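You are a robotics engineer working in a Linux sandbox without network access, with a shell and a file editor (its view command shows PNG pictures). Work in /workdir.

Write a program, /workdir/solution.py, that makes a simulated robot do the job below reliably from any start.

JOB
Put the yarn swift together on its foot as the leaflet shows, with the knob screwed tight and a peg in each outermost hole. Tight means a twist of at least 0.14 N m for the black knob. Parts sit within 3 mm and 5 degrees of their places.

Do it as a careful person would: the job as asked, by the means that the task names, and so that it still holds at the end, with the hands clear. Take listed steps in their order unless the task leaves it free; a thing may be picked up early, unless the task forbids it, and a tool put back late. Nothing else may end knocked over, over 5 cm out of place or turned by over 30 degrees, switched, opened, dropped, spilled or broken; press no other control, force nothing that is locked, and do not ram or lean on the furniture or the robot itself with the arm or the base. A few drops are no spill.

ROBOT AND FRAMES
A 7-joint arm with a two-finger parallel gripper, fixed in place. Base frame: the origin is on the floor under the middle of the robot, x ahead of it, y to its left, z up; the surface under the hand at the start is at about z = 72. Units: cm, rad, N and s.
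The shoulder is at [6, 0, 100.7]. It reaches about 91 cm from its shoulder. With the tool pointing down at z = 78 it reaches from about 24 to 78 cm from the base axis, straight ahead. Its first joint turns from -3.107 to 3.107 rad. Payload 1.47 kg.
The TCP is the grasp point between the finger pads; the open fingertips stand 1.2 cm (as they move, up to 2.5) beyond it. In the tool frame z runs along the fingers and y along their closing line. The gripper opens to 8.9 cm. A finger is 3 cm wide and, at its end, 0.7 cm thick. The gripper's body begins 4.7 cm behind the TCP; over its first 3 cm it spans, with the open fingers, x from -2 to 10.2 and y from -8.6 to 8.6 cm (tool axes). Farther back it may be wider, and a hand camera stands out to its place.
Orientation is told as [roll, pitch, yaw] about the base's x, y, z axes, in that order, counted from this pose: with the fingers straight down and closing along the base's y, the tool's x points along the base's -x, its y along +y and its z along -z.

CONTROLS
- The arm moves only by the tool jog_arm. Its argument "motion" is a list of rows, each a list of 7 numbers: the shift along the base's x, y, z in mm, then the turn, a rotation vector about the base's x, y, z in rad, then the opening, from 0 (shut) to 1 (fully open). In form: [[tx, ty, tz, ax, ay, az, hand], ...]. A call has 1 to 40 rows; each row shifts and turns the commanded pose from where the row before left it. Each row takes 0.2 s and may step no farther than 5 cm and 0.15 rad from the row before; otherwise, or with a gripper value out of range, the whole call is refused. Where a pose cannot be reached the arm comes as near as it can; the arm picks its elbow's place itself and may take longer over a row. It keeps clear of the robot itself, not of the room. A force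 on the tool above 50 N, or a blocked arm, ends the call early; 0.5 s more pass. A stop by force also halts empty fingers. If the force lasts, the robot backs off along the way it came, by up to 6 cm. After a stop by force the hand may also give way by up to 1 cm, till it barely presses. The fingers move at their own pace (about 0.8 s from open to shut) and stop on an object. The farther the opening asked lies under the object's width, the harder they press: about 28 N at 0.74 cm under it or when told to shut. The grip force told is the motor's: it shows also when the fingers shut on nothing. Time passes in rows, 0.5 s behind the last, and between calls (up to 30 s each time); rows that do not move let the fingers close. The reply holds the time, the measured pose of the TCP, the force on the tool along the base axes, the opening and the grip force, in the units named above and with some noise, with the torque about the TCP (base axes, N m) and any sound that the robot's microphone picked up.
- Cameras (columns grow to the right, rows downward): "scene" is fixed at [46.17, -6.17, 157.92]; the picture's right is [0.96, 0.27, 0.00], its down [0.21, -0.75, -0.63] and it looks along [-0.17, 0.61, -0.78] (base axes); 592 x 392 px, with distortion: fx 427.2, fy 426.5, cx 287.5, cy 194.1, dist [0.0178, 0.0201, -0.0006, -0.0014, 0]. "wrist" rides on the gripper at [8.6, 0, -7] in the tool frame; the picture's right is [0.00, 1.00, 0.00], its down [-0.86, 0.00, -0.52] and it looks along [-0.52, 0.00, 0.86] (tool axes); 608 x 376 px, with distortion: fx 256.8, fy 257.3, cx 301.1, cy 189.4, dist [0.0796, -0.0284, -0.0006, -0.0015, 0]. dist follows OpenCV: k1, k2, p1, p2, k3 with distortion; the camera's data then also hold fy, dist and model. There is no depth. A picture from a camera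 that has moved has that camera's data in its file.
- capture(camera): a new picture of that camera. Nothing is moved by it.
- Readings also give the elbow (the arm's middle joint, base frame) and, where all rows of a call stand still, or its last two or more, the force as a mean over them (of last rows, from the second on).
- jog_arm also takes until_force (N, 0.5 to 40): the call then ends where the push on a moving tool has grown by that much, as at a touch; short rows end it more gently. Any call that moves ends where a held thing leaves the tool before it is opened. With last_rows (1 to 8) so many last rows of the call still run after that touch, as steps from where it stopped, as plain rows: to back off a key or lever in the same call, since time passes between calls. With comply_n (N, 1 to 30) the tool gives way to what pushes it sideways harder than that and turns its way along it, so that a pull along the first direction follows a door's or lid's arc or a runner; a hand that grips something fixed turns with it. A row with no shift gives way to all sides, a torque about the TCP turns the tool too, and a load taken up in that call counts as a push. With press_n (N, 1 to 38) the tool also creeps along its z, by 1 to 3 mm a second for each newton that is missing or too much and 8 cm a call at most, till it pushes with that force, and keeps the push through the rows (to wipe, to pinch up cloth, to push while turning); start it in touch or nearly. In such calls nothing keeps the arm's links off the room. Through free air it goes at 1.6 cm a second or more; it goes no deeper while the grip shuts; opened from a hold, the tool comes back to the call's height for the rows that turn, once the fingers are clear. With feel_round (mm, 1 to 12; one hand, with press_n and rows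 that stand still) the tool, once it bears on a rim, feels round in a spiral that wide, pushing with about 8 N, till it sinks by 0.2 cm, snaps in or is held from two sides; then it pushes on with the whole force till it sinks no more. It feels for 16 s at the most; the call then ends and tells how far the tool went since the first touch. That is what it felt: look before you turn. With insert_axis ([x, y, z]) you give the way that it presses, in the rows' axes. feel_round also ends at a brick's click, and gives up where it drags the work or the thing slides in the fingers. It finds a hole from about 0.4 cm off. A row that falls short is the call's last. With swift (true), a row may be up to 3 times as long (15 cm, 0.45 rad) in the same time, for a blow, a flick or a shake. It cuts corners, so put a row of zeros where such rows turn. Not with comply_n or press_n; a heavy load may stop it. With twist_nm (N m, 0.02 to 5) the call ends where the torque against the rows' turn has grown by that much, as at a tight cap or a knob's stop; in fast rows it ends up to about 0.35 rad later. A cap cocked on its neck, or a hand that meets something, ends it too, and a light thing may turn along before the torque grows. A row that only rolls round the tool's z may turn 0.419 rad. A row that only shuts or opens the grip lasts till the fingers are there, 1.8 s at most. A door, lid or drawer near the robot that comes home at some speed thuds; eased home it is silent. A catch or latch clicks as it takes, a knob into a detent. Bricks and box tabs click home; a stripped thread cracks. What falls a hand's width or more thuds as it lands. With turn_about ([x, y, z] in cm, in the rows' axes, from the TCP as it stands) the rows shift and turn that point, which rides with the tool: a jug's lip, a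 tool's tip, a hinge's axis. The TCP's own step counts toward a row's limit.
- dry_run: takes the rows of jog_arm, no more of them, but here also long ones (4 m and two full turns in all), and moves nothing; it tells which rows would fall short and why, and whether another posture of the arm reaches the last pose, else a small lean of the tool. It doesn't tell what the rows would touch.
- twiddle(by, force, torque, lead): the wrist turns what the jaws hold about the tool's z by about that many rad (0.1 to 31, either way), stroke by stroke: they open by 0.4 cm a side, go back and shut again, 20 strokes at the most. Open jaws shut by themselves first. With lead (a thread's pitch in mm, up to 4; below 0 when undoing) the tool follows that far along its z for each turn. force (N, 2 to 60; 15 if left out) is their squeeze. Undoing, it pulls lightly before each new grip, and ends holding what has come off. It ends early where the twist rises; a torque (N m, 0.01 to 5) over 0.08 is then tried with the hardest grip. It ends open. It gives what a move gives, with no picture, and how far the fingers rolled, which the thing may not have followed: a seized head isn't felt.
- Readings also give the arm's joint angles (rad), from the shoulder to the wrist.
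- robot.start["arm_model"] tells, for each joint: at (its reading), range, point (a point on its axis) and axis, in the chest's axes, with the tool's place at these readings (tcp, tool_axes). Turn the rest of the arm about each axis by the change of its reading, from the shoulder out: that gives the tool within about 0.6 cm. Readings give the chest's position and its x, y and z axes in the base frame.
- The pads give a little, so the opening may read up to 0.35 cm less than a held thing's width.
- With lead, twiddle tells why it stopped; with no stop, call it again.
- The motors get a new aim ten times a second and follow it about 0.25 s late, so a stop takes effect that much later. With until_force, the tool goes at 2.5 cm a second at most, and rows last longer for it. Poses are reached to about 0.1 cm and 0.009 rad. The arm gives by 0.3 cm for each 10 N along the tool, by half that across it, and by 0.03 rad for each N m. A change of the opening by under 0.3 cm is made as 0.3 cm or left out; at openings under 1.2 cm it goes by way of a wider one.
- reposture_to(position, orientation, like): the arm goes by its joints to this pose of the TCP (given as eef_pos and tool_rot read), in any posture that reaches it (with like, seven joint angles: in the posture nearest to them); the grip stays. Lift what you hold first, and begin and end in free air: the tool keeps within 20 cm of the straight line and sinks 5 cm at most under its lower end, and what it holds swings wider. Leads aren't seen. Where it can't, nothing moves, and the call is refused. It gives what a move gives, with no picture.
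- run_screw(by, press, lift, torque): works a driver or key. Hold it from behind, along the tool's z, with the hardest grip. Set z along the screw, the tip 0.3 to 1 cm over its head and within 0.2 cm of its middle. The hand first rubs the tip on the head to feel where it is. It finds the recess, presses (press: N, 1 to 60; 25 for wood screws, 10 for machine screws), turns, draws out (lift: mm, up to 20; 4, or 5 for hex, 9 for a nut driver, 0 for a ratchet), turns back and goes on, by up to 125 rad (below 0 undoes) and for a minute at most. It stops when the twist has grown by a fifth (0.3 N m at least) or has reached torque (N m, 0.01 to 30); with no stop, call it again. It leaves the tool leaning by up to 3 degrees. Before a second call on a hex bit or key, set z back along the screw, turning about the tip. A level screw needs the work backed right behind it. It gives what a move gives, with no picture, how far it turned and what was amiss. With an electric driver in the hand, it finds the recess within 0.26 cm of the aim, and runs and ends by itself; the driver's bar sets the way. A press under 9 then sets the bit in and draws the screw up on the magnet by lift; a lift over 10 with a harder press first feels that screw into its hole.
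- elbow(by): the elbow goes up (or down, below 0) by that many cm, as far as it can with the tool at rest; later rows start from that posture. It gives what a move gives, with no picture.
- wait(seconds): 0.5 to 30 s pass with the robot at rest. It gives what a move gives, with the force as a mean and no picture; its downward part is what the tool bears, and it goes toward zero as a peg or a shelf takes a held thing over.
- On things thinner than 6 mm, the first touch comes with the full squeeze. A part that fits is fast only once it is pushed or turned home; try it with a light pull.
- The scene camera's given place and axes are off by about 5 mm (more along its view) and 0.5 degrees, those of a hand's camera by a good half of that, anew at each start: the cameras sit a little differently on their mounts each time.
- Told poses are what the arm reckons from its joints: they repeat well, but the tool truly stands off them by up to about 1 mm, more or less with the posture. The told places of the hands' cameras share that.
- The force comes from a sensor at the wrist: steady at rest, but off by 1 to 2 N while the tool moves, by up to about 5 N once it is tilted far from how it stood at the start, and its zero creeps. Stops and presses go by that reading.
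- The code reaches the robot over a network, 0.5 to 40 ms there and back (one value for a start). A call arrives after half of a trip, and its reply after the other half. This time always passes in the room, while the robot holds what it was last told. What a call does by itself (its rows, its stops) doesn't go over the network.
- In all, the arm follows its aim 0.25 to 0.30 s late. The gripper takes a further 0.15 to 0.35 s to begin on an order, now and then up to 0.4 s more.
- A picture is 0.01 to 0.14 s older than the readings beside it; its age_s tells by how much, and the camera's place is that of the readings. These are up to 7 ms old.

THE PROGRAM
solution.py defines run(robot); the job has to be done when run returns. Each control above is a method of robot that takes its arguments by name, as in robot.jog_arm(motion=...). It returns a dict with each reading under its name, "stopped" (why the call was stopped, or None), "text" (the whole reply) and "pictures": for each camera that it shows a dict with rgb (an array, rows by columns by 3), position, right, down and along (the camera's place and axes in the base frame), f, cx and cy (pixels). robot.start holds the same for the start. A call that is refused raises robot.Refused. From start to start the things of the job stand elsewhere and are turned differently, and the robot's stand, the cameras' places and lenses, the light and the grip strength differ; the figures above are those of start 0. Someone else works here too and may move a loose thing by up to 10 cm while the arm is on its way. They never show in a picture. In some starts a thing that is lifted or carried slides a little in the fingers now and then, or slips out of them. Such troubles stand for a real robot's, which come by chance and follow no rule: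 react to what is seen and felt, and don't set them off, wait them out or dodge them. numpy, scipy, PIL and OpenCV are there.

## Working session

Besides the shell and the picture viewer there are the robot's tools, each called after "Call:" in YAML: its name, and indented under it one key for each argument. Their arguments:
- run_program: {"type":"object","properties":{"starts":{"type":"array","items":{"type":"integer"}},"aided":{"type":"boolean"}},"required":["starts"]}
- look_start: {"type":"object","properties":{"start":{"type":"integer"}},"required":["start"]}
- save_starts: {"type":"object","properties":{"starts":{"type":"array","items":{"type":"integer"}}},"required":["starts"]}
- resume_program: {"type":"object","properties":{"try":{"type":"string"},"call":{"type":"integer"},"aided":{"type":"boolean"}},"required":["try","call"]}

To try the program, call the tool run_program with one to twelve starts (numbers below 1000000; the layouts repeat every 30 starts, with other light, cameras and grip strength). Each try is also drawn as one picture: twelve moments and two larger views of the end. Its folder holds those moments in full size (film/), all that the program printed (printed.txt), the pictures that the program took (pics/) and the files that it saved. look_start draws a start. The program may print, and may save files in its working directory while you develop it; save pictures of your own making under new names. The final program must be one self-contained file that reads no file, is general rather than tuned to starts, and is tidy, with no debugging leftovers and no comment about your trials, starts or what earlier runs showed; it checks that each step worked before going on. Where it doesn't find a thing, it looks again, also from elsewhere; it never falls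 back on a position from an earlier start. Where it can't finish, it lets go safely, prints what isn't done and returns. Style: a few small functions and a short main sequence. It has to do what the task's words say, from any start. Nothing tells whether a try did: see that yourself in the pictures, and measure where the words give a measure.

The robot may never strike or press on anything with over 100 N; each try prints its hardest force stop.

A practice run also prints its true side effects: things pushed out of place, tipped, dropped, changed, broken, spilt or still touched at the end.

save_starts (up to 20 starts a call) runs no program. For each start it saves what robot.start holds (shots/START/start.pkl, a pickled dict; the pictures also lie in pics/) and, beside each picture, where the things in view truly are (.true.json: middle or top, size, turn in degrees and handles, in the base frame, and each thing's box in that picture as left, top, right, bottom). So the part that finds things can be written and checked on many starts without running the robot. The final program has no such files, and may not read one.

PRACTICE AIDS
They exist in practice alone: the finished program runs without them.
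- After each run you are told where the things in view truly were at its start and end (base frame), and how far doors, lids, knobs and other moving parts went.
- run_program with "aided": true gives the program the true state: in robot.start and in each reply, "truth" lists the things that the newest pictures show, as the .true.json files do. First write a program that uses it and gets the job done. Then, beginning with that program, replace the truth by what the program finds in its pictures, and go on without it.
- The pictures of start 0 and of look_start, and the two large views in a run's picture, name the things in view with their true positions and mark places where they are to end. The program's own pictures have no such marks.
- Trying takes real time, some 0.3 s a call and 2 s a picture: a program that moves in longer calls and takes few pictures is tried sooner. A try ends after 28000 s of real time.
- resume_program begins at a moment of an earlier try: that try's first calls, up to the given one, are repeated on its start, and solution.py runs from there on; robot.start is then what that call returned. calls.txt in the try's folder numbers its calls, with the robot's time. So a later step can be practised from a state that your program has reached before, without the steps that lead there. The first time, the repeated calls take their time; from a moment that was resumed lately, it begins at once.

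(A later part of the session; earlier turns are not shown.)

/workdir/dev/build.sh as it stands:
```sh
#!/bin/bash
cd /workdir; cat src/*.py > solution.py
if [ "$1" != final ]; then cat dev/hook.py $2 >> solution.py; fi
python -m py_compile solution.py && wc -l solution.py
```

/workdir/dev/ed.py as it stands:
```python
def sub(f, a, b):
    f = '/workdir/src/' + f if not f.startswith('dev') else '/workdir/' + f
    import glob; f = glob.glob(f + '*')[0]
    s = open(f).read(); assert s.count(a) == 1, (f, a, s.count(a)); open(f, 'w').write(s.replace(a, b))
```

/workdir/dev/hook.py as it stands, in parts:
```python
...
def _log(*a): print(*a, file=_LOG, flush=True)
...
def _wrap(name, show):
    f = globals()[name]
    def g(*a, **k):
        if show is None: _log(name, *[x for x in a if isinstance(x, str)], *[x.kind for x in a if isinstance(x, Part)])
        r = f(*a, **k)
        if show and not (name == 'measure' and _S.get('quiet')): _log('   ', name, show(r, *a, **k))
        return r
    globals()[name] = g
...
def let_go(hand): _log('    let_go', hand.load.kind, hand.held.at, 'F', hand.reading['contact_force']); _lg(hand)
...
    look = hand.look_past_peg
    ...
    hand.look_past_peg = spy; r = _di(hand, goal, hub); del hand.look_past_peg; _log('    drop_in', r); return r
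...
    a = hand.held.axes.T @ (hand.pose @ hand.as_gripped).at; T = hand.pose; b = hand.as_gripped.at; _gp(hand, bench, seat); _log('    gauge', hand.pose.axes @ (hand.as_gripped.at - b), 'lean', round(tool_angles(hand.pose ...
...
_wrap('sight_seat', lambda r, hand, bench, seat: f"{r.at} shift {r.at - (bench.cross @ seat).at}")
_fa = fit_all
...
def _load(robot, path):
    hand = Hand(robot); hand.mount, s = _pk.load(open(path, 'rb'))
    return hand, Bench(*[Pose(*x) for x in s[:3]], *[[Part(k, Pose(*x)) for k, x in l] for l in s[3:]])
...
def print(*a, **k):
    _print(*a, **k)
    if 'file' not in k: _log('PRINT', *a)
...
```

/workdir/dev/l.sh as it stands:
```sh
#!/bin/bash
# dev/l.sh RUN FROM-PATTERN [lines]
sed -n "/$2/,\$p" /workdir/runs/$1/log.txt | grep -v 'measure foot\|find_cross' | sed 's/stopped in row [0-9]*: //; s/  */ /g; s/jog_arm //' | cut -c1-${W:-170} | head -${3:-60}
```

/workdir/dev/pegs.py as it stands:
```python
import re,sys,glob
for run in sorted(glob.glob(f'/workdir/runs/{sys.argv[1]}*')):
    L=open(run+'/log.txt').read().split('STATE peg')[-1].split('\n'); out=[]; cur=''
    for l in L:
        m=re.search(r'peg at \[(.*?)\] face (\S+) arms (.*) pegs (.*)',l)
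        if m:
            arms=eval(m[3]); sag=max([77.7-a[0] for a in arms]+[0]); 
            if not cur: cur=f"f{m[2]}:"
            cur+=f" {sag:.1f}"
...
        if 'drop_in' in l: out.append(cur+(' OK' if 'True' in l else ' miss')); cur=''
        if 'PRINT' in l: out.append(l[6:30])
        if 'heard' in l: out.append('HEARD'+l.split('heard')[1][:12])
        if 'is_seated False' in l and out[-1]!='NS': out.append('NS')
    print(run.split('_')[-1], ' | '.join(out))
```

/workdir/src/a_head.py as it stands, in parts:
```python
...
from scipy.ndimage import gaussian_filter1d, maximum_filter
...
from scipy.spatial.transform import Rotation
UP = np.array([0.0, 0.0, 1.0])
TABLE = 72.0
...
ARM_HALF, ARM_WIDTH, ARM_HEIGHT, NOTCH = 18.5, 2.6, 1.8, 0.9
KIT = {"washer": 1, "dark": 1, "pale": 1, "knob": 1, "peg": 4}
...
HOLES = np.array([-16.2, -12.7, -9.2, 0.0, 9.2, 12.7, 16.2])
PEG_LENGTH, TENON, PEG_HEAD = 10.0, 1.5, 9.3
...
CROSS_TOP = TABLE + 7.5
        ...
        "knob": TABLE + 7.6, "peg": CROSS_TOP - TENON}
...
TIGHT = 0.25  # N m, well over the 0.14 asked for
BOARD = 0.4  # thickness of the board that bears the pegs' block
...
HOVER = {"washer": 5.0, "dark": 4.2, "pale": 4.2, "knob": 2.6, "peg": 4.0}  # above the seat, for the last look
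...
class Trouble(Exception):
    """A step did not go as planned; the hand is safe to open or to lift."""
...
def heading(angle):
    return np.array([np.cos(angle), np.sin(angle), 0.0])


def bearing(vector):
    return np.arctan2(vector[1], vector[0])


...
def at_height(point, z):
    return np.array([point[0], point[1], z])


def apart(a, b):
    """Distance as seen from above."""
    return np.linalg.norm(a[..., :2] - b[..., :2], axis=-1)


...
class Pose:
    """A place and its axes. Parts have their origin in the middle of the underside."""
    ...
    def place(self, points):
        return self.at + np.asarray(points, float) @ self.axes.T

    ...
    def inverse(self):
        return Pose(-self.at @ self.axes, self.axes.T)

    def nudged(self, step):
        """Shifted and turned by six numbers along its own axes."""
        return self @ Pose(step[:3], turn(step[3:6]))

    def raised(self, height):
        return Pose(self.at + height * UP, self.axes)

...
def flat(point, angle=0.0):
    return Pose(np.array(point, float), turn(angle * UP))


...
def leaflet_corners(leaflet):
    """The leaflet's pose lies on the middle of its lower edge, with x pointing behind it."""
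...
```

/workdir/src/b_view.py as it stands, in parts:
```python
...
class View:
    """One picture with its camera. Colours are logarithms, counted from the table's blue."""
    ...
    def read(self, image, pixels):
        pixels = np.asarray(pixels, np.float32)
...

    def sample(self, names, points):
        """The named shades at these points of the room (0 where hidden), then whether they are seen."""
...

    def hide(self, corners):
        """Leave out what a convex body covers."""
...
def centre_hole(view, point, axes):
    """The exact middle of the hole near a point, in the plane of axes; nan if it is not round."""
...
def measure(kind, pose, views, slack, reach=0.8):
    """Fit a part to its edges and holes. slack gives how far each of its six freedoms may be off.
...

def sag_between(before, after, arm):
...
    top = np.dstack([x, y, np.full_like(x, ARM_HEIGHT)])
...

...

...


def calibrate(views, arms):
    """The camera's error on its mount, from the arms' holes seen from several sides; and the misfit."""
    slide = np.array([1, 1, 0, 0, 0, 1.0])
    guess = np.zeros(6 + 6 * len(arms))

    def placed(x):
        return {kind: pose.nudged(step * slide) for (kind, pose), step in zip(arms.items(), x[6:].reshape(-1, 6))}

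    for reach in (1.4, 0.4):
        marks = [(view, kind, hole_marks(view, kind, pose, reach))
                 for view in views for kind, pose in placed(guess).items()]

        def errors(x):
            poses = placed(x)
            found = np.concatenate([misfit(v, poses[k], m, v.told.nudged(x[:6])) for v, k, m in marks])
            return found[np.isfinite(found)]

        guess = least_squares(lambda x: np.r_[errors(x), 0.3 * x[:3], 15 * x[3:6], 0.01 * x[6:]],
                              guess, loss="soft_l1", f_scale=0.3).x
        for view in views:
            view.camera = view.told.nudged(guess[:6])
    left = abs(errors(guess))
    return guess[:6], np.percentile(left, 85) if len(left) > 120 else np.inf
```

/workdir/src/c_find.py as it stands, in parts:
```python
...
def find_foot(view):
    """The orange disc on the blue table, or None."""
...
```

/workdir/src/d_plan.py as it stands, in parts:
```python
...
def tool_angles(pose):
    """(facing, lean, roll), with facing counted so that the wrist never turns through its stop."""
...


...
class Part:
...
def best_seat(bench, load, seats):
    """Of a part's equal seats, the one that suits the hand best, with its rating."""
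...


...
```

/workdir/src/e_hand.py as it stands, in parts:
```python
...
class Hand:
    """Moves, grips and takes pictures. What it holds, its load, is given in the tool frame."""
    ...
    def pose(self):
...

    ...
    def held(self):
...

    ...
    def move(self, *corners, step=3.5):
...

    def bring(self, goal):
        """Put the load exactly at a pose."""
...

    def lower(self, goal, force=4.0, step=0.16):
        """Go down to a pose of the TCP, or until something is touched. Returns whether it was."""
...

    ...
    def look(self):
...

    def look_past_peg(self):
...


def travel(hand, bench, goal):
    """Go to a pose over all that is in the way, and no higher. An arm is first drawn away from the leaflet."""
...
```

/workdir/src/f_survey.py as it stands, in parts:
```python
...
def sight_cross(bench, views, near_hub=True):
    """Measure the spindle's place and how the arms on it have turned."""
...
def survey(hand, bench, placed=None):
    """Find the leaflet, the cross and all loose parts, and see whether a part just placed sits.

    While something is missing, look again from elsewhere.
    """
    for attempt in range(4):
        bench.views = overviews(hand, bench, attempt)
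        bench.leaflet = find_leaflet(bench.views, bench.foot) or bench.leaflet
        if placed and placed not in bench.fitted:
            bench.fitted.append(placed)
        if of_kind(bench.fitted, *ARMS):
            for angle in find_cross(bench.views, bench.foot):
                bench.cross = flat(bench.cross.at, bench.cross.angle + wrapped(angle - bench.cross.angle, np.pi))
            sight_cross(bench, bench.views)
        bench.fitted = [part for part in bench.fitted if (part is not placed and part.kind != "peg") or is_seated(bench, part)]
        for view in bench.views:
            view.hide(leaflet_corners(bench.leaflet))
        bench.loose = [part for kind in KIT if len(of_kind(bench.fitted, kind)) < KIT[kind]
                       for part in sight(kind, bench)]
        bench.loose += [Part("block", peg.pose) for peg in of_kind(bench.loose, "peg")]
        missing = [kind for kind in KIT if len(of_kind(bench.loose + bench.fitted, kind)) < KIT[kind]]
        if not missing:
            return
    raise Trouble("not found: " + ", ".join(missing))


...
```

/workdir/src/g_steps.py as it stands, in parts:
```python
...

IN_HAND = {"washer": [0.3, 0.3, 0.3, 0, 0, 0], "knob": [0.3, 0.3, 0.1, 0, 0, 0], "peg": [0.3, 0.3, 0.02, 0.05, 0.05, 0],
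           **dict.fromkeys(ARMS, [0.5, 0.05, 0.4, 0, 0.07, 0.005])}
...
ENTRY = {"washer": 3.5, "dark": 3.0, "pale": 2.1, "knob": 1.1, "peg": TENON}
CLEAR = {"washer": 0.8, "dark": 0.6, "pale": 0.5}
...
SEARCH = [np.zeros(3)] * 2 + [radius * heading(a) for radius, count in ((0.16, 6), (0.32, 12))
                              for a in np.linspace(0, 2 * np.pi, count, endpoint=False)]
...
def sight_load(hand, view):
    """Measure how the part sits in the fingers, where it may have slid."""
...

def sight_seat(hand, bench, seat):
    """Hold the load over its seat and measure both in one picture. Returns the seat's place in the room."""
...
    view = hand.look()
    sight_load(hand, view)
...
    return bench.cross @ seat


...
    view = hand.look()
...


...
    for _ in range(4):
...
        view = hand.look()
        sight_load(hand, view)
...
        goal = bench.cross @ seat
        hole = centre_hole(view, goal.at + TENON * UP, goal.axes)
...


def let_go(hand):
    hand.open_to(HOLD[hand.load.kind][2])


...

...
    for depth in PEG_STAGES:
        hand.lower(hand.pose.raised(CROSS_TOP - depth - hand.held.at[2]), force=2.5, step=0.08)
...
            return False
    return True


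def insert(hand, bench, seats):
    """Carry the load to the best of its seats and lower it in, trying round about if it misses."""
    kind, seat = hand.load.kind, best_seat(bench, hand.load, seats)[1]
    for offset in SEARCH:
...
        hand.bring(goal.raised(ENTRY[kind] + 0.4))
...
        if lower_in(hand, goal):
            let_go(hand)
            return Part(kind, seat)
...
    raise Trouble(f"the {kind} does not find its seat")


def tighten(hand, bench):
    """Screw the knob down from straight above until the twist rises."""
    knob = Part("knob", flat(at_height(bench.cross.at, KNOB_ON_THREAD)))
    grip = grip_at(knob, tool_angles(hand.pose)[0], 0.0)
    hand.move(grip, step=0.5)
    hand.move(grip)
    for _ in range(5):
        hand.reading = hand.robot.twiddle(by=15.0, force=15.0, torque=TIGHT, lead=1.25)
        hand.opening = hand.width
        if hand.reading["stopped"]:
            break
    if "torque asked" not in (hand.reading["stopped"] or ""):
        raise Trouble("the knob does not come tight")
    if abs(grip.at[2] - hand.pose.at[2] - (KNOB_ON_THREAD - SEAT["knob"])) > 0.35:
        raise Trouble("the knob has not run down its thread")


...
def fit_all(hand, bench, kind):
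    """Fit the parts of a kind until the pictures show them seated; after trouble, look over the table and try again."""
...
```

```bash
cd /workdir
cd dev && python - <<'E'
from ed import sub
sub('a_','from scipy.optimize import least_squares','from scipy.optimize import least_squares, minimize')
sub('a_','KNOB_ON_THREAD = TABLE + 8.33\n','KNOB_ON_THREAD, KNOB_TOP = TABLE + 8.33, TABLE + 9.6\n')
sub('b_','def calibrate(views, arms):','''def sag_between(before, after, arm):
    """How far the outermost hole of an arm has sunk from one picture to the next."""
    x, y = np.meshgrid(np.arange(3, ARM_HALF + 0.1, 0.07), np.arange(-1.4, 1.41, 0.07))
    top = np.dstack([x, y, np.full_like(x, ARM_HEIGHT)])
    was = np.dstack(before.sample(["wood", "warm"], arm.place(top)))

    def mismatch(motion):
        sag, swing, shift = motion
        moved = arm.nudged(np.array([shift, 0, 0, 0, sag / HOLES[-1], swing / HOLES[-1]]))
        now = np.dstack(after.sample(["wood", "warm"], moved.place(top)))
        seen = was[..., 2:] * now[..., 2:] > 0.99
        change = (now - was)[..., :2] * seen
        detail = cv2.GaussianBlur(change, (0, 0), 1) - cv2.GaussianBlur(change, (0, 0), 4)
        return np.sqrt(np.log1p((detail / 0.05) ** 2).sum() / max(seen.sum(), 1)) + 3 * shift ** 2

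    return minimize(mismatch, np.zeros(3), method="Powell", bounds=[(-0.3, 1), (-0.4, 0.4), (-0.15, 0.15)],
                    options={"xtol": 0.01, "ftol": 1e-3}).x[0]


def calibrate(views, arms):''')
# survey: hide the leaflet only for the search of loose parts
sub('f_','''        for view in bench.views:
            view.hide(leaflet_corners(bench.leaflet))
        if placed and''','''        if placed and''')
sub('f_','''        bench.loose = [part for kind in KIT if''','''        for view in bench.views:
            view.hide(leaflet_corners(bench.leaflet))
        bench.loose = [part for kind in KIT if''')
s=open('/workdir/src/g_steps.py').read()
s=s.replace('"peg": [0.3, 0.3, 0.2, 0.05, 0.05, 0],','"peg": [0.3, 0.3, 0.02, 0.05, 0.05, 0],')
s=s.replace('PEG_STAGES = (0.5, 0.9, 1.3)','PEG_STAGES = (0.55, 0.85, 1.3)')
a=s.index('def sight_seat'); b=s.index('def let_go')
s=s[:a]+'''def sight_seat(hand, bench, seat):
    """Hold the load over its seat and measure both in one picture. Returns the seat's place in the room."""
    travel(hand, bench, (bench.cross @ seat @ hand.load.pose.inverse()).raised(HOVER[hand.load.kind]))
    view = hand.look()
    sight_load(hand, view)
    sight_cross(bench, [view])
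    return bench.cross @ seat


def gauge_peg(hand, bench, seat):
    """The camera cannot tell how far down the peg hangs, so feel that on top of the knob."""
    top = Pose(at_height(bench.cross.at, KNOB_TOP), (bench.cross @ seat).axes)
    travel(hand, bench, (top @ hand.load.pose.inverse()).raised(1.5))
    sight_load(hand, hand.look())
    hand.bring(top.raised(1.0))
    if not hand.lower(hand.pose.raised(-2.0), force=2.0, step=0.08):
        raise Trouble("the peg does not hang as it should")
    view = hand.look()
    ray = hand.held.at - view.camera.at
    felt = Pose(view.camera.at + ray * (KNOB_TOP - view.camera.at[2]) / ray[2], hand.held.axes)
    hand.load.pose = hand.as_gripped = hand.pose.inverse() @ measure("peg", felt, [view], IN_HAND["peg"], 0.4)[0]
    hand.move(hand.pose.raised(1.5), step=0.5)


def sight_hole(hand, bench, seat):
    """As sight_seat, for a peg. It is gauged first, and again if it slides on its way."""
    for _ in range(4):
        gauge_peg(hand, bench, seat)
        hover = (bench.cross @ seat @ hand.load.pose.inverse()).raised(HOVER["peg"])
        travel(hand, bench, Pose(hover.at - 1.2 * heading(tool_angles(hover)[0]), hover.axes))
        view = hand.look()
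        sight_load(hand, view)
        sight_cross(bench, [view], near_hub=False)
        goal = bench.cross @ seat
        hole = centre_hole(view, goal.at + TENON * UP, goal.axes)
        if np.linalg.norm(hand.load.pose.at - hand.as_gripped.at) < 0.15:
            return Pose(hole - TENON * UP, goal.axes) if apart(hole, goal.at) < 0.5 else goal
    raise Trouble("the peg keeps sliding in the fingers")


'''+s[b:]
a=s.index('def drop_in'); b=s.index('def tighten')
s=s[:a]+'''def guide_in(hand, goal, hub):
    """Lower a peg in stages, watching the arm under it. That yields to the least push, and its swing tosses pegs out."""
    arm, level = flat(hub, bearing(goal.at - hub)), hand.look_past_peg()
    for depth in PEG_STAGES:
        hand.lower(hand.pose.raised(CROSS_TOP - depth - hand.held.at[2]), force=2.5, step=0.08)
        if depth < PEG_STAGES[-1] and sag_between(level, hand.look_past_peg(), arm) > 0.2:
            return False
    return True


def insert(hand, bench, seats):
    """Carry the load to the best of its seats and lower it in, trying round about if it misses."""
    kind, seat = hand.load.kind, best_seat(bench, hand.load, seats)[1]
    for offset in SEARCH:
        goal = (sight_hole if kind == "peg" else sight_seat)(hand, bench, seat) @ flat(offset)
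        hand.bring(goal.raised(ENTRY[kind] + 0.4))
        lower_in = {"knob": set_on_thread, "peg": partial(guide_in, hub=bench.cross.at)}.get(kind, slip_on)
        if lower_in(hand, goal):
            let_go(hand)
            return Part(kind, seat)
        hand.move(hand.pose.raised(goal.at[2] + ENTRY[kind] + 0.6 - hand.held.at[2]), step=0.1)
    raise Trouble(f"the {kind} does not find its seat")


'''+s[b:]
open('/workdir/src/g_steps.py','w').write(s)
h=open('/workdir/dev/hook.py').read()
h=h.replace('_di = drop_in\ndef drop_in(','_di = guide_in\ndef guide_in(')
h=h.replace("_wrap('sight_seat',","""_wrap('sag_between', lambda r, *a: f'{r:.2f}')
_gp = gauge_peg
def gauge_peg(hand, bench, seat):
    a = hand.held.axes.T @ (hand.pose @ hand.as_gripped).at; T = hand.pose; b = hand.as_gripped.at; _gp(hand, bench, seat); _log('    gauge', hand.pose.axes @ (hand.as_gripped.at - b), 'lean', round(tool_angles(hand.pose)[1], 2))
_wrap('sight_hole', lambda r, hand, bench, seat: f"{r.at} shift {r.at - (bench.cross @ seat).at}")
_wrap('sight_seat',""")
open('/workdir/dev/hook.py','w').write(h)
p=open('/workdir/dev/pegs.py').read()
p=p.replace("        if 'drop_in' in l","        if 'sag_between' in l: cur+='('+l.split()[-1]+')'\n        if 'gauge' in l: out.append('g'+re.sub(' +',' ',l.split('gauge ')[1].split(' lean')[0]))\n        if 'drop_in' in l").replace("        if 'TOUCH' in l: out.append('touch')\n","")
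open('/workdir/dev/pegs.py','w').write(p)
E
cd ..; cat > tmp/x.py <<'E'

def _run(robot):
    hand = Hand(robot); f = find_foot(View(robot.r.capture(camera='scene')['pictures']['scene']))
    hand, bench = _load(robot, '/workdir/runs/033_start10/state_peg.pkl')
    survey(hand, bench)
    fit_all(hand, bench, 'peg'); print('done')
E
dev/build.sh dev tmp/x.py; grep 'STATE peg' runs/033_start10/log.txt
```

```text
1279 solution.py
STATE peg 159
```

```bash
cd /workdir && dev/build.sh dev
```

```text
1273 solution.py
```

Call:
run_program:
  starts: [2,10,11,14,34,35,37,39]
  aided: true

```text
start 2: the program ran to its end; ended at 799 s after 339 calls; force stops 0; side effects: none; picture: runs/035_start2/film.png
truly, at the start (base frame, cm): brass washer middle [48.3, 31.1, 73.4], turned -51.0 degrees; dark swift arm middle [22.7, 63.1, 72.9], turned -48.0 degrees; pale swift arm middle [19.6, 71.3, 72.9], turned -47.0 degrees; swift peg middle [62.5, 40.3, 77.5], turned -51.0 degrees; swift peg middle [60.1, 43.2, 77.5], turned -51.0 degrees; swift peg middle [59.6, 37.9, 77.5], turned -51.0 degrees; swift peg middle [57.2, 40.8, 77.5], turned -51.0 degrees; black knob middle [38.1, 60.8, 73.0], turned 179.0 degrees
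truly, at the end (base frame, cm): dark swift arm middle [37.9, 47.7, 78.6], turned 22.0 degrees; pale swift arm middle [37.9, 47.7, 78.6], turned -68.0 degrees; swift peg middle [22.9, 41.6, 83.0], turned 62.0 degrees; swift peg middle [52.8, 54.0, 83.0], turned -38.0 degrees; swift peg middle [31.8, 62.8, 83.0], turned -19.0 degrees; swift peg middle [44.0, 32.7, 83.0], turned -48.0 degrees; black knob middle [37.8, 47.7, 80.6], turned -176.0 degrees; peg board middle [51.7, 33.9, 73.0], turned -51.0 degrees; leaflet middle [60.0, 63.3, 85.3], turned -42.0 degrees; light switch rocker middle [74.6, 64.7, 119.3], turned to 7.0 degrees (shut -7.0, open 7.0)
truly, parts that move: light switch rocker turns from -7 (shut) to 7 (open) degrees: 7 at the start, 7 to 7 on the way, 7 at the end
done

start 10: the program ran to its end; ended at 969 s after 456 calls; force stops 0; side effects: none; picture: runs/035_start10/film.png
truly, at the start (base frame, cm): brass washer middle [58.9, 16.4, 73.4], turned -42.0 degrees; dark swift arm middle [36.4, 55.1, 72.9], turned -43.0 degrees; pale swift arm middle [29.4, 60.1, 72.9], turned -53.0 degrees; swift peg middle [71.6, 27.6, 77.5], turned -42.0 degrees; swift peg middle [68.8, 30.2, 77.5], turned -42.0 degrees; swift peg middle [69.1, 24.8, 77.5], turned -42.0 degrees; swift peg middle [66.3, 27.4, 77.5], turned -42.0 degrees; black knob middle [54.9, 44.6, 73.0], turned 6.0 degrees; peg board middle [61.9, 19.8, 73.0], turned -42.0 degrees; leaflet middle [70.9, 53.4, 85.3], turned -47.0 degrees
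truly, at the end (base frame, cm): dark swift arm middle [48.5, 37.1, 78.6], turned -74.0 degrees; pale swift arm middle [48.5, 37.1, 78.6], turned 16.0 degrees; swift peg middle [32.9, 32.7, 83.0], turned 44.0 degrees; swift peg middle [64.1, 41.4, 83.0], turned -38.0 degrees; swift peg middle [52.8, 21.5, 83.0], turned -47.0 degrees; swift peg middle [44.1, 52.7, 83.0], turned 12.0 degrees; black knob middle [48.4, 37.1, 80.6], turned 91.0 degrees; peg board middle [61.9, 19.8, 73.0], turned -42.0 degrees; leaflet middle [70.9, 53.4, 85.3], turned -47.0 degrees
done

start 11: the program ran to its end; ended at 688 s after 274 calls; force stops 0; side effects: none; picture: runs/035_start11/film.png
truly, at the start (base frame, cm): brass washer middle [39.2, 28.6, 73.4], turned -46.0 degrees; dark swift arm middle [21.6, 65.2, 72.9], turned -46.0 degrees; pale swift arm middle [18.8, 71.3, 72.9], turned -47.0 degrees; swift peg middle [52.8, 38.9, 77.5], turned -46.0 degrees; swift peg middle [50.1, 41.6, 77.5], turned -46.0 degrees; swift peg middle [50.0, 36.3, 77.5], turned -46.0 degrees; swift peg middle [47.4, 39.0, 77.5], turned -46.0 degrees; black knob middle [27.8, 58.4, 73.0], turned -156.0 degrees
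truly, at the end (base frame, cm): dark swift arm middle [34.3, 44.2, 78.6], turned -44.0 degrees; pale swift arm middle [34.3, 44.2, 78.6], turned 46.0 degrees; swift peg middle [45.7, 55.7, 83.0], turned -30.0 degrees; swift peg middle [23.0, 32.6, 83.0], turned -19.0 degrees; swift peg middle [22.7, 55.5, 83.0], turned 67.0 degrees; swift peg middle [45.9, 32.9, 83.0], turned -49.0 degrees; black knob middle [34.3, 44.2, 80.6], turned -159.0 degrees; peg board middle [42.5, 31.7, 73.0], turned -46.0 degrees; leaflet middle [57.1, 59.2, 85.3], turned -45.0 degrees; light switch rocker middle [71.1, 61.2, 119.3], turned to 7.0 degrees (shut -7.0, open 7.0)
truly, parts that move: light switch rocker turns from -7 (shut) to 7 (open) degrees: 7 at the start, 7 to 7 on the way, 7 at the end
done

start 14: the program ran to its end; ended at 793 s after 318 calls; force stops 0; side effects: none; picture: runs/035_start14/film.png
truly, at the start (base frame, cm): brass washer middle [58.3, 22.7, 73.4], turned -49.0 degrees; dark swift arm middle [36.1, 54.1, 72.9], turned -48.0 degrees; pale swift arm middle [33.0, 63.0, 72.9], turned -38.0 degrees; swift peg middle [72.4, 32.2, 77.5], turned -49.0 degrees; swift peg middle [69.9, 35.1, 77.5], turned -49.0 degrees; swift peg middle [69.5, 29.8, 77.5], turned -49.0 degrees; swift peg middle [67.0, 32.7, 77.5], turned -49.0 degrees; black knob middle [48.4, 27.3, 73.0], turned -102.0 degrees
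truly, at the end (base frame, cm): dark swift arm middle [48.4, 37.2, 78.6], turned 30.0 degrees; pale swift arm middle [48.4, 37.2, 78.6], turned -60.0 degrees; swift peg middle [62.5, 45.2, 83.0], turned -41.0 degrees; swift peg middle [34.3, 29.1, 83.0], turned 40.0 degrees; swift peg middle [56.5, 23.1, 83.0], turned -61.0 degrees; swift peg middle [40.3, 51.2, 83.0], turned 11.0 degrees; black knob middle [48.4, 37.1, 80.6], turned -125.0 degrees; peg board middle [61.7, 25.7, 73.0], turned -50.0 degrees; leaflet middle [71.9, 52.2, 85.3], turned -45.0 degrees
a part slipped out of the fingers; looking again
a part slipped out of the fingers; looking again
done

start 34: the program ran to its end; ended at 771 s after 307 calls; force stops 0; side effects: none; picture: runs/035_start34/film.png
truly, at the start (base frame, cm): brass washer middle [42.9, 26.5, 73.4], turned -28.0 degrees; dark swift arm middle [27.5, 59.5, 72.9], turned -47.0 degrees; pale swift arm middle [21.4, 64.9, 72.9], turned -46.0 degrees; swift peg middle [52.4, 40.6, 77.5], turned -28.0 degrees; swift peg middle [49.1, 42.4, 77.5], turned -28.0 degrees; swift peg middle [50.7, 37.2, 77.5], turned -28.0 degrees; swift peg middle [47.3, 39.0, 77.5], turned -28.0 degrees; black knob middle [21.5, 33.9, 73.0], turned 177.0 degrees; peg board middle [45.0, 30.5, 73.0], turned -28.0 degrees
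truly, at the end (base frame, cm): dark swift arm middle [37.8, 40.7, 78.6], turned 37.0 degrees; pale swift arm middle [37.8, 40.6, 78.6], turned -53.0 degrees; swift peg middle [24.8, 30.8, 83.0], turned 40.0 degrees; swift peg middle [50.7, 50.4, 83.0], turned -19.0 degrees; swift peg middle [47.7, 27.8, 83.0], turned -41.0 degrees; swift peg middle [28.0, 53.5, 83.0], turned 20.0 degrees; black knob middle [37.8, 40.7, 80.6], turned 94.0 degrees; peg board middle [45.0, 30.5, 73.0], turned -28.0 degrees; leaflet middle [60.0, 56.5, 85.3], turned -42.0 degrees
done

start 35: the program ran to its end; ended at 825 s after 304 calls; force stops 0; side effects: none; picture: runs/035_start35/film.png
truly, at the start (base frame, cm): brass washer middle [50.0, 30.3, 73.4], turned -52.0 degrees; dark swift arm middle [30.5, 63.8, 72.9], turned -48.0 degrees; pale swift arm middle [29.6, 73.3, 72.9], turned -46.0 degrees; swift peg middle [64.4, 39.3, 77.5], turned -52.0 degrees; swift peg middle [62.1, 42.3, 77.5], turned -52.0 degrees; swift peg middle [61.5, 36.9, 77.5], turned -52.0 degrees; swift peg middle [59.1, 39.9, 77.5], turned -52.0 degrees; black knob middle [29.7, 52.1, 73.0], turned -130.0 degrees; peg board middle [53.5, 33.1, 73.0], turned -52.0 degrees
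truly, at the end (base frame, cm): dark swift arm middle [44.9, 47.8, 78.6], turned 18.0 degrees; pale swift arm middle [44.9, 47.7, 78.6], turned -72.0 degrees; swift peg middle [64.4, 39.3, 77.5], turned -52.0 degrees; swift peg middle [62.1, 42.2, 77.5], turned -52.0 degrees; swift peg middle [57.8, 31.0, 73.1], turned -79.0 degrees; swift peg middle [49.4, 64.3, 72.9], turned -164.0 degrees; black knob middle [44.9, 47.7, 80.6], turned -159.0 degrees; peg board middle [53.5, 33.1, 73.0], turned -52.0 degrees; leaflet middle [67.8, 63.5, 85.3], turned -45.0 degrees
a part slipped out of the fingers; looking again
a part slipped out of the fingers; looking again
Not done: not found: peg

start 37: the program ran to its end; ended at 725 s after 298 calls; force stops 0; side effects: none; picture: runs/035_start37/film.png
truly, at the start (base frame, cm): brass washer middle [39.5, 20.6, 73.4], turned -54.0 degrees; dark swift arm middle [23.5, 54.1, 72.9], turned -47.0 degrees; pale swift arm middle [16.8, 62.4, 72.9], turned -47.0 degrees; swift peg middle [54.3, 29.0, 77.5], turned -54.0 degrees; swift peg middle [52.1, 32.1, 77.5], turned -54.0 degrees; swift peg middle [51.2, 26.7, 77.5], turned -54.0 degrees; swift peg middle [49.0, 29.8, 77.5], turned -54.0 degrees; black knob middle [21.3, 35.2, 73.0], turned 165.0 degrees; peg board middle [43.1, 23.3, 73.0], turned -54.0 degrees
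truly, at the end (base frame, cm): dark swift arm middle [34.3, 37.1, 78.6], turned 30.0 degrees; pale swift arm middle [34.3, 37.0, 78.6], turned -59.0 degrees; swift peg middle [26.1, 51.0, 83.0], turned 57.0 degrees; swift peg middle [42.5, 23.1, 83.0], turned -52.0 degrees; swift peg middle [20.4, 28.8, 83.0], turned -22.0 degrees; swift peg middle [48.2, 45.3, 83.0], turned -33.0 degrees; black knob middle [34.3, 37.1, 80.6], turned 100.0 degrees; peg board middle [43.1, 23.3, 73.0], turned -54.0 degrees; leaflet middle [57.3, 52.9, 85.3], turned -46.0 degrees
done

start 39: the program ran to its end; ended at 979 s after 434 calls; force stops 0; side effects: none; picture: runs/035_start39/film.png
truly, at the start (base frame, cm): brass washer middle [37.9, 22.7, 73.4], turned -52.0 degrees; dark swift arm middle [17.9, 56.6, 72.9], turned -46.0 degrees; pale swift arm middle [21.8, 71.6, 72.9], turned 125.0 degrees; swift peg middle [52.4, 31.6, 77.5], turned -52.0 degrees; swift peg middle [50.1, 34.6, 77.5], turned -52.0 degrees; swift peg middle [49.4, 29.3, 77.5], turned -52.0 degrees; swift peg middle [47.1, 32.3, 77.5], turned -52.0 degrees; black knob middle [35.2, 50.1, 73.0], turned 72.0 degrees; peg board middle [41.5, 25.5, 73.0], turned -52.0 degrees
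truly, at the end (base frame, cm): dark swift arm middle [30.7, 40.6, 78.6], turned 11.0 degrees; pale swift arm middle [30.7, 40.6, 78.6], turned 100.0 degrees; swift peg middle [46.7, 43.3, 83.0], turned -71.0 degrees; swift peg middle [8.9, 64.8, 72.9], turned 168.0 degrees; swift peg middle [25.8, 56.8, 72.9], turned 78.0 degrees; swift peg middle [18.2, 34.1, 72.9], turned -121.0 degrees; black knob middle [30.8, 40.7, 80.6], turned 101.0 degrees; peg board middle [41.5, 25.5, 73.0], turned -52.0 degrees; leaflet middle [53.2, 57.3, 85.3], turned -46.0 degrees; light switch rocker middle [67.6, 57.7, 119.3], turned to 7.0 degrees (shut -7.0, open 7.0)
truly, parts that move: light switch rocker turns from -7 (shut) to 7 (open) degrees: 7 at the start, 7 to 7 on the way, 7 at the end
Not done: not found: peg
```

```bash
cd /workdir && python dev/pegs.py 035
```

```text
start10 g[-0.08 0.14 0.05] | f-50: 0.0 0.5(0.45) miss | g[-0.04 -0.05 0.02] | f-50: 0.0 0.0(0.01) 0.0(-0.02) OK | g[0.08 0.02 0.04] | f100: 0.0 0.0(0.01) 0.0(-0.01) OK | g[0.05 0.04 0.02] | g[ 0.25 -0.29 0.05] | f-140: 0.0 0.4(0.35) miss | g[-0.05 -0.02 -0.03] | f-140: 0.0 0.3(0.27) miss | g[ 0.03 -0.03 0.02] | f-141: 0.0 0.3(0.27) miss | g[-0.03 -0.04 -0. ] | f-141: 0.0 0.5(0.40) miss | g[ 0.03 -0.06 -0.01] | f-140: 0.0 0.6(0.51) miss | g[-0.02 -0.02 -0.01] | f-140: 0.0 0.5(0.40) miss | g[-0.01 -0.04 0.01] | f-140: 0.0 0.4(0.34) miss | g[-0.03 -0.1 0.02] | f-140: 0.0 0.0(-0.01) 0.0(0.01) OK | g[0.01 0.04 0.02] | f20: 0.0 0.0(0.00) 0.0(0.00) OK | done
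start11 g[0.06 0.02 0.04] | f10: 0.0 0.0(0.12) 0.0(0.13) OK | g[ 0.06 0.09 -0. ] | f-160: 0.0 0.0(-0.00) 0.0(0.03) OK | g[-0.02 0.11 0.01] | f-60: 0.0 0.0(-0.01) 0.0(-0.04) OK | g[ 0.11 0.01 -0.02] | f80: 0.0 0.0(0.02) 0.0(-0.01) OK | done
start14 g[-0. 0.22 -0.01] | f-60: 0.0 0.0(-0.05) 0.0(-0.06) OK | g[ 0.05 -0.03 -0. ] | f80: 0.0 0.3(0.29) miss | g[-0.03 -0.02 -0. ] | f79: 0.0 0.0(0.02) 0.0(0.02) OK | g[0.09 0.05 0.02] | f-160: 0.0 0.0(0.07) 0.0(0.07) OK | g[ 0.1 -0.05 -0.02] | f10: 0.0 0.0(0.01) 0.0(0.13) OK | done
start2 g[ 0. 0. -0.01] | f-40: 0.0 0.0(0.04) 0.0(0.05) OK | g[ 0.05 0.04 -0. ] | f110: 0.0 0.0(0.05) 0.0(0.06) OK | g[ 0.16 -0.05 0.02] | f-131: 0.0 0.0(0.07) 0.0(0.02) OK | g[-0.06 0.04 0.02] | f30: 0.0 0.0(0.03) 0.0(0.11) OK | done
start34 g[ 0.09 0.17 -0. ] | f-60: 0.0 0.0(-0.04) 0.0(-0.04) OK | g[0.16 0.06 0.01] | f90: 0.0 0.0(-0.01) 0.0(-0.01) OK | g[ 0.18 0.14 -0. ] | f-160: 0.0 0.0(-0.01) 0.0(-0.02) OK | g[ 0.11 -0.02 0. ] | f10: 0.0 0.0(0.08) 0.0(-0.02) OK | done
start35 g[ 0.13 -0.1 0.01] | f-40: 0.0 0.0(0.09) 0.0(0.15) OK | g[-0.36 0.32 0.38] | f120: 0.0 0.4(0.39) miss | g[-0.05 -0.03 -0.04] | f120: 0.0 0.6(0.58) miss | g[-0.04 -0.16 0.52] | f120: 0.0 0.0(0.02) 0.0(0.03) OK | NS | Not done: not found: peg
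start37 g[0.16 0.12 0.03] | f20: 0.0 0.4(0.32) miss | g[ 0.02 -0.02 -0.02] | f20: 0.0 0.0(0.08) 0.0(0.06) OK | g[0.16 0.06 0.01] | f-150: 0.0 0.0(0.00) 0.0(0.01) OK | g[0.17 0.09 0.05] | f-50: 0.0 0.0(-0.04) 0.0(0.02) OK | g[0.12 0.09 0.01] | f90: 0.0 0.0(0.00) 0.0(0.06) OK | done
start39 g[0.11 0.08 0.02] | f-30: 0.0 0.0(-0.02) 0.0(-0.04) OK | g[0.01 0.15 0.01] | f120: 0.0 0.0(0.05) 0.0(0.01) OK | g[-0.19 0.13 0.02] | f-110: 0.0 0.3(0.30) miss | g[-0. -0. -0.01] | f-110: 0.0 0.3(0.29) miss | g[ 0.01 -0.04 0.01] | f-110: 0.0 0.0(0.00) 0.0(-0.01) OK | g[0.08 0.02 0.01] | HEARD: thud, thud | f40: 0.0 0.5(0.20) miss | g[0.04 0.39 0.05] | f40: 0.0 0.3(0.27) miss | g[-0.01 0.02 -0.01] | f40: 0.0 0.7(0.51) miss | g[-0.03 -0.02 0. ] | f41: 0.0 0.5(0.39) miss | g[-0.01 -0.01 -0. ] | f40: 0.0 0.2(0.25) miss | g[-0.01 -0. 0.01] | f39: 0.0 0.0(0.01) 0.0(-0.01) OK | NS | Not done: not found: peg
```

```bash
cd /workdir; W=175 dev/l.sh 035_start39 'STATE peg' 400 | grep -v 'pic \|sight peg\|views 3\|views 2\|is_seated' | awk '/^pick/{n++} n>=3' | head -52
```

```text
pick peg
 measure peg [50.09 34.58 72.5 ] ang 0.0 tilt 0.0 moved [-0. 0.01 0. ] share 0.82 views 1 | err [-0.01 -0.02 0. ] truetilt 0
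 [214] t=617.9 [50.11, 34.6, 82.71] F [1.5, -0.1, -0.8] w 2.84 
insert
 measure peg [30.65 40.76 83.08] ang -101.0 tilt 1.3 moved [-0.15 0.13 -0. ] share 0.88 views 1 | err [ 0.06 0.08 -0.02] truetilt 1
 measure peg [30.65 40.76 83.08] ang -101.0 tilt 1.3 moved [-0.15 0.13 -0. ] share 0.88 views 1 | err [ 0.06 0.08 -0.02] truetilt 1
 [223] t=633.0 [30.77, 40.47, 91.8] F [1.2, -0.5, -0.6] w 1.68 TOUCH 
 measure peg [30.75 40.65 81.6 ] ang -101.5 tilt 0.3 moved [-0.04 -0.01 0. ] share 0.89 views 1 | err [-0.03 0.04 0. ] truetilt 0
 gauge [-0.19 0.13 0.02] lean 0.0
 measure peg [14.65 36.88 81.96] ang -101.2 tilt 1.0 moved [ 0. -0.07 0. ] share 0.97 views 1 | err [0.01 0.06 0.06] truetilt 1
 measure peg [14.65 36.88 81.96] ang -101.2 tilt 1.0 moved [ 0. -0.07 0. ] share 0.97 views 1 | err [0.01 0.06 0.06] truetilt 1
 measure cross [30.79 40.64 77.7 ] ang 98.8 tilt 0.0 moved [ 0.06 -0.02 0. ] share 0.68 views 1 | err [-0.01 -0.06 0. ] truetilt 0
 sight_hole [14.8 38.16 78. ] shift [ 0.02 -0.01 0. ]
 peg at [-0.04 -0.02 1.86] face -110 arms [[77.7, 79.5], [77.7, 79.5]] pegs [(84.8, 1), (83.0, 0), (83.0, 0)]
 [233] t=646.4 [14.87, 37.88, 89.16] F [1.1, 0.0, -1.0] w 1.68 
 peg at [ 0.01 -0.01 0.96] face -110 arms [[77.7, 79.5], [77.4, 79.9]] pegs [(83.9, 1), (83.0, 0), (83.0, 0)]
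 sag_between 0.30
 drop_in False
 measure peg [30.81 40.71 83.09] ang -101.5 tilt 0.6 moved [0. 0.01 0. ] share 0.91 views 1 | err [ 0.02 0.05 -0.01] truetilt 1
 measure peg [30.8 40.68 83.09] ang -101.5 tilt 0.5 moved [-0. 0.06 -0. ] share 0.90 views 1 | err [ 0.02 0.04 -0.01] truetilt 1
 [242] t=661.0 [30.72, 40.64, 91.81] F [1.6, 0.1, -0.4] w 1.68 TOUCH 
 measure peg [30.82 40.74 81.6 ] ang -101.0 tilt 0.4 moved [-0. -0.01 0. ] share 0.93 views 1 | err [ 0. 0.07 -0. ] truetilt 1
 gauge [-0. -0. -0.01] lean -0.0
 measure peg [14.49 36.82 81.99] ang -101.1 tilt 0.6 moved [ 0. -0.12 -0. ] share 0.98 views 1 | err [-0. 0.08 -0.01] truetilt 0
 measure peg [14.49 36.82 81.99] ang -101.1 tilt 0.6 moved [ 0. -0.12 -0. ] share 0.98 views 1 | err [-0. 0.08 -0.01] truetilt 0
 measure cross [30.78 40.62 77.7 ] ang 98.8 tilt 0.0 moved [ 0.05 -0.04 0. ] share 0.70 views 1 | err [-0.02 -0.08 0. ] truetilt 0
 sight_hole [14.82 38.12 78. ] shift [ 0.04 -0.01 0. ]
 peg at [0.04 0.05 1.89] face -110 arms [[77.7, 79.5], [77.7, 79.5]] pegs [(84.9, 1), (83.0, 0), (83.0, 0)]
 [252] t=674.4 [14.73, 38.0, 89.14] F [1.4, -0.1, -1.1] w 1.68 
 peg at [0. 0.07 0.93] face -110 arms [[77.7, 79.5], [77.4, 79.9]] pegs [(83.9, 1), (83.0, 0), (83.0, 0)]
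 sag_between 0.29
 drop_in False
 measure peg [30.8 40.74 83.13] ang -101.5 tilt 0.7 moved [-0.01 -0. -0. ] share 0.92 views 1 | err [0.02 0.08 0.03] truetilt 1
 measure peg [30.8 40.72 83.13] ang -101.5 tilt 0.6 moved [-0.02 0.09 -0. ] share 0.92 views 1 | err [0.02 0.07 0.03] truetilt 1
 [261] t=688.9 [30.74, 40.44, 91.8] F [1.6, -0.1, -0.5] w 1.68 TOUCH 
 measure peg [30.84 40.62 81.6 ] ang -101.0 tilt 0.3 moved [ 0.02 -0.04 -0. ] share 0.94 views 1 | err [ 0.03 0.09 -0. ] truetilt 1
 gauge [ 0.01 -0.04 0.01] lean 0.01
 measure peg [14.54 36.81 81.94] ang -101.1 tilt 1.0 moved [-0.01 -0.04 0. ] share 0.97 views 1 | err [0.04 0.1 0.04] truetilt 0
 measure peg [14.54 36.81 81.94] ang -101.1 tilt 1.0 moved [-0.01 -0.04 0. ] share 0.97 views 1 | err [0.04 0.1 0.04] truetilt 0
 measure cross [30.83 40.66 77.7 ] ang 98.7 tilt 0.0 moved [ 0.1 -0. 0. ] share 0.72 views 1 | err [ 0.03 -0.04 0. ] truetilt 0
 sight_hole [14.83 38.2 78. ] shift [ 0.02 -0.01 0. ]
 peg at [-0.03 -0.1 1.94] face -110 arms [[77.7, 79.5], [77.7, 79.5]] pegs [(84.9, 1), (83.0, 0), (83.0, 0)]
 [271] t=702.6 [14.73, 37.74, 89.08] F [1.5, 0.0, -1.0] w 1.68 
 peg at [ 0.01 -0.08 0.88] face -110 arms [[77.7, 79.5], [77.7, 79.5]] pegs [(83.9, 1), (83.0, 0), (83.0, 0)]
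 sag_between 0.00
 [273] t=704.8 [14.74, 37.74, 88.84] F [1.3, -0.3, -1.2] w 1.68 
 peg at [ 0.02 -0.08 0.64] face -110 arms [[77.7, 79.5], [77.7, 79.5]] pegs [(83.6, 1), (83.0, 0), (83.0, 0)]
 sag_between -0.01
 [275] t=707.6 [14.77, 37.77, 88.4] F [1.2, 0.0, -1.0] w 1.68 
 drop_in True
 let_go peg [14.85 37.99 78.2 ] F [1.2, 0.0, -1.0]
survey peg
```

```bash
cd /workdir && W=165 dev/l.sh 035_start39 'STATE peg' 600 | grep -v 'sight peg\|views 3\|views 2\|is_seated' | awk '/^pick/{n++} n>=4' | uniq | head -18; echo ======; W=165 dev/l.sh 035_start35 'STATE peg' 600 | grep -v 'pic \|sight peg\|views 3\|views 2\|is_seated\|measure cross' | awk '/^pick/{n++} n>=2' | uniq | head -44; grep -B3 slipped runs/035_start35/log.txt runs/035_start14/log.txt | grep 'left the tool' | cut -c1-150
```

```text
pick peg
 [285] pic 84 [48.98, 37.71, 92.59] [-0.002, 0.0, -2.613]
 [287] pic 85 [55.81, 25.51, 92.63] [-0.004, 0.002, -2.618]
 [289] pic 86 [52.44, 31.64, 87.06] [0.005, 0.0, -2.62]
 measure peg [52.42 31.63 72.5 ] ang 0.0 tilt 0.0 moved [-0. 0.01 0. ] share 1.00 views 1 | err [0.02 0.03 0. ] truetilt 0
 [290] t=739.8 [52.49, 31.64, 82.63] F [1.0, 0.0, -0.7] w 2.84 
insert
 [294] pic 87 [30.82, 40.69, 93.22] [0.003, 0.0, -2.278]
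 measure peg [30.84 40.61 83.09] ang -130.5 tilt 0.9 moved [ 0.06 0.02 -0. ] share 0.80 views 1 | err [ 0. 0.08 -0.01] truetilt 0
 [299] t=755.1 [30.8, 40.52, 91.72] F [1.4, 0.0, -0.4] w 1.72 TOUCH 
 [300] pic 88 [30.8, 40.52, 91.72] [-0.009, 0.007, -2.286]
 measure peg [30.79 40.57 81.6 ] ang -131.0 tilt 0.4 moved [ 0.01 -0.01 -0. ] share 0.85 views 1 | err [ 0.07 0.1 -0. ] truetilt 0
 gauge [0.08 0.02 0.01] lean 0.01
 [303] pic 89 [46.06, 42.2, 92.16] [-0.014, 0.009, -2.279]
 measure peg [46.01 42.32 82.04] ang -130.6 tilt 0.8 moved [-0.02 0.02 0. ] share 0.84 views 1 | err [-0.03 0.06 0.04] truetilt 1
 measure cross [30.82 40.66 77.7 ] ang 99.5 tilt 0.0 moved [ 0.09 -0.01 0. ] share 0.55 views 1 | err [ 0.02 -0.04 0. ] truetilt 0
 sight_hole [46.78 43.35 78. ] shift [-0.02 0.01 0. ]
 [308] pic 90 [46.87, 43.4, 90.06] [-0.012, -0.003, -2.279]
======
pick peg
 measure peg [61.5 36.9 72.5] ang 0.0 tilt 0.0 moved [ 0.01 -0. 0. ] share 0.83 views 1 | err [-0. -0. 0.] truetilt 0
 [219] t=669.1 [61.48, 36.89, 82.64] F [-0.7, -0.2, 0.4] w 2.83 
insert
 measure peg [44.56 47.97 83.1 ] ang -141.6 tilt 3.4 moved [-0.4 0.25 0. ] share 0.75 views 1 | err [ 0.05 0.09 -0.41] truetilt 4
 [228] t=685.5 [44.73, 47.39, 91.34] F [0.0, 0.3, 0.5] w 1.69 TOUCH 
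 measure peg [44.98 47.74 81.6 ] ang -141.8 tilt 2.3 moved [-0.09 -0.05 -0. ] share 0.85 views 1 | err [ 0.34 0.25 -0. ] truetilt 3
 gauge [-0.36 0.32 0.38] lean 0.05
 measure peg [46.2 30.86 82.01] ang -142.0 tilt 0.3 moved [-0.1 -0.03 -0. ] share 0.83 views 1 | err [0.23 0.26 0.01] truetilt 5
 sight_hole [47.1 31.7 78. ] shift [-0.04 0.03 0. ]
 peg at [0.07 0.04 1.84] face 120 arms [[77.7, 79.5], [77.7, 79.5]] pegs [(84.8, 5), (83.0, 0)]
 [238] t=699.0 [46.65, 31.15, 88.83] F [-0.3, 0.2, 0.1] w 1.69 
 peg at [0.09 0.01 1.12] face 120 arms [[77.3, 80.0], [77.7, 79.6]] pegs [(84.1, 5), (83.5, 1)]
 sag_between 0.39
 drop_in False
 measure peg [44.88 47.78 83.09] ang -141.7 tilt 0.2 moved [-0.04 -0.02 -0. ] share 0.87 views 1 | err [ 0.29 0.27 -0.01] truetilt 6
 measure peg [44.86 47.77 83.09] ang -141.7 tilt 0.2 moved [ 0.04 0. -0. ] share 0.84 views 1 | err [ 0.28 0.27 -0.01] truetilt 6
 [245] t=711.1 [44.31, 47.07, 91.34] F [-0.1, 0.2, 0.1] w 1.69 TOUCH 
 measure peg [44.9 47.72 81.6 ] ang -141.7 tilt 0.4 moved [ 0. -0.01 -0. ] share 0.84 views 1 | err [ 0.3 0.28 -0. ] truetilt 6
 gauge [-0.05 -0.03 -0.04] lean 0.1
 measure peg [46.14 30.79 81.96] ang -141.8 tilt 0.4 moved [-0.09 -0.01 -0. ] share 0.81 views 1 | err [ 0.26 0.22 -0.04] truetilt 5
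 sight_hole [47.19 31.7 78. ] shift [0. 0. 0.]
 peg at [ 0.07 -0.05 1.97] face 120 arms [[77.7, 79.5], [77.7, 79.5]] pegs [(85.0, 6), (83.0, 0)]
 [255] t=724.8 [46.67, 31.12, 88.66] F [-0.3, -0.2, 0.6] w 1.69 
 peg at [0.06 0.01 0.92] face 120 arms [[77.1, 80.2], [77.6, 79.6]] pegs [(83.9, 6), (83.6, 2)]
 sag_between 0.58
 drop_in False
 measure peg [44.81 47.49 82.98] ang -141.9 tilt 2.3 moved [-0.21 -0.24 -0. ] share 0.80 views 1 | err [ 0.03 0. -0.52] truetilt 5
 measure peg [44.8 47.48 82.98] ang -141.9 tilt 2.2 moved [-0.13 -0.24 0. ] share 0.81 views 1 | err [ 0.03 -0. -0.52] truetilt 5
 [264] t=740.9 [44.83, 47.58, 90.85] F [-0.1, 0.0, 0.5] w 1.69 TOUCH 
 measure peg [45.09 47.82 81.6 ] ang -141.4 tilt 2.5 moved [-0.01 -0.07 -0. ] share 0.86 views 1 | err [ 0.33 0.29 -0.01] truetilt 3
 gauge [-0.04 -0.16 0.52] lean 0.06
 measure peg [46.13 30.91 81.98] ang -141.8 tilt 1.0 moved [-0.08 -0.08 -0. ] share 0.84 views 1 | err [ 0.27 0.28 -0.02] truetilt 5
 sight_hole [47.23 31.72 78. ] shift [0. 0.02 0. ]
 peg at [ 0.03 -0.09 1.9 ] face 120 arms [[77.7, 79.5], [77.7, 79.5]] pegs [(84.9, 6), (83.0, 0)]
 [274] t=754.5 [46.62, 30.98, 88.15] F [-0.4, 0.0, 0.0] w 1.69 
 peg at [ 0.07 -0.06 0.94] face 120 arms [[77.7, 79.5], [77.7, 79.5]] pegs [(83.9, 6), (83.0, 0)]
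 sag_between 0.02
 [276] t=756.8 [46.64, 30.99, 87.84] F [-0.6, 0.4, -0.2] w 1.69 
 peg at [ 0.1 -0.04 0.63] face 120 arms [[77.7, 79.5], [77.7, 79.5]] pegs [(83.6, 6), (83.0, 0)]
 sag_between 0.03
 [278] t=759.5 [46.58, 30.97, 87.43] F [-0.6, 0.5, 0.1] w 1.69 
 drop_in True
 let_go peg [47.14 31.55 78.22] F [-0.6, 0.5, 0.1]
runs/035_start35/log.txt-  [29] jog_arm t=67.5 [49.12, 33.63, 84.55] F [-0.1, 0.0, -0.5] w 0.0 stopped in row 5: the held thing left the tool   
runs/035_start35/log.txt-  [44] jog_arm t=103.3 [50.13, 30.17, 78.67] F [-0.4, 0.3, -0.2] w 0.0 stopped in row 6: the held thing left the tool   
runs/035_start14/log.txt-  [28] jog_arm t=64.9 [58.28, 22.73, 78.63] F [-0.3, 0.0, -0.2] w 0.0 stopped in row 5: the held thing left the tool   
runs/035_start14/log.txt-  [91] jog_arm t=210.7 [31.12, 60.5, 77.73] F [0.0, 0.1, -0.6] w 0.0 stopped in row 5: the held thing left the tool   
```

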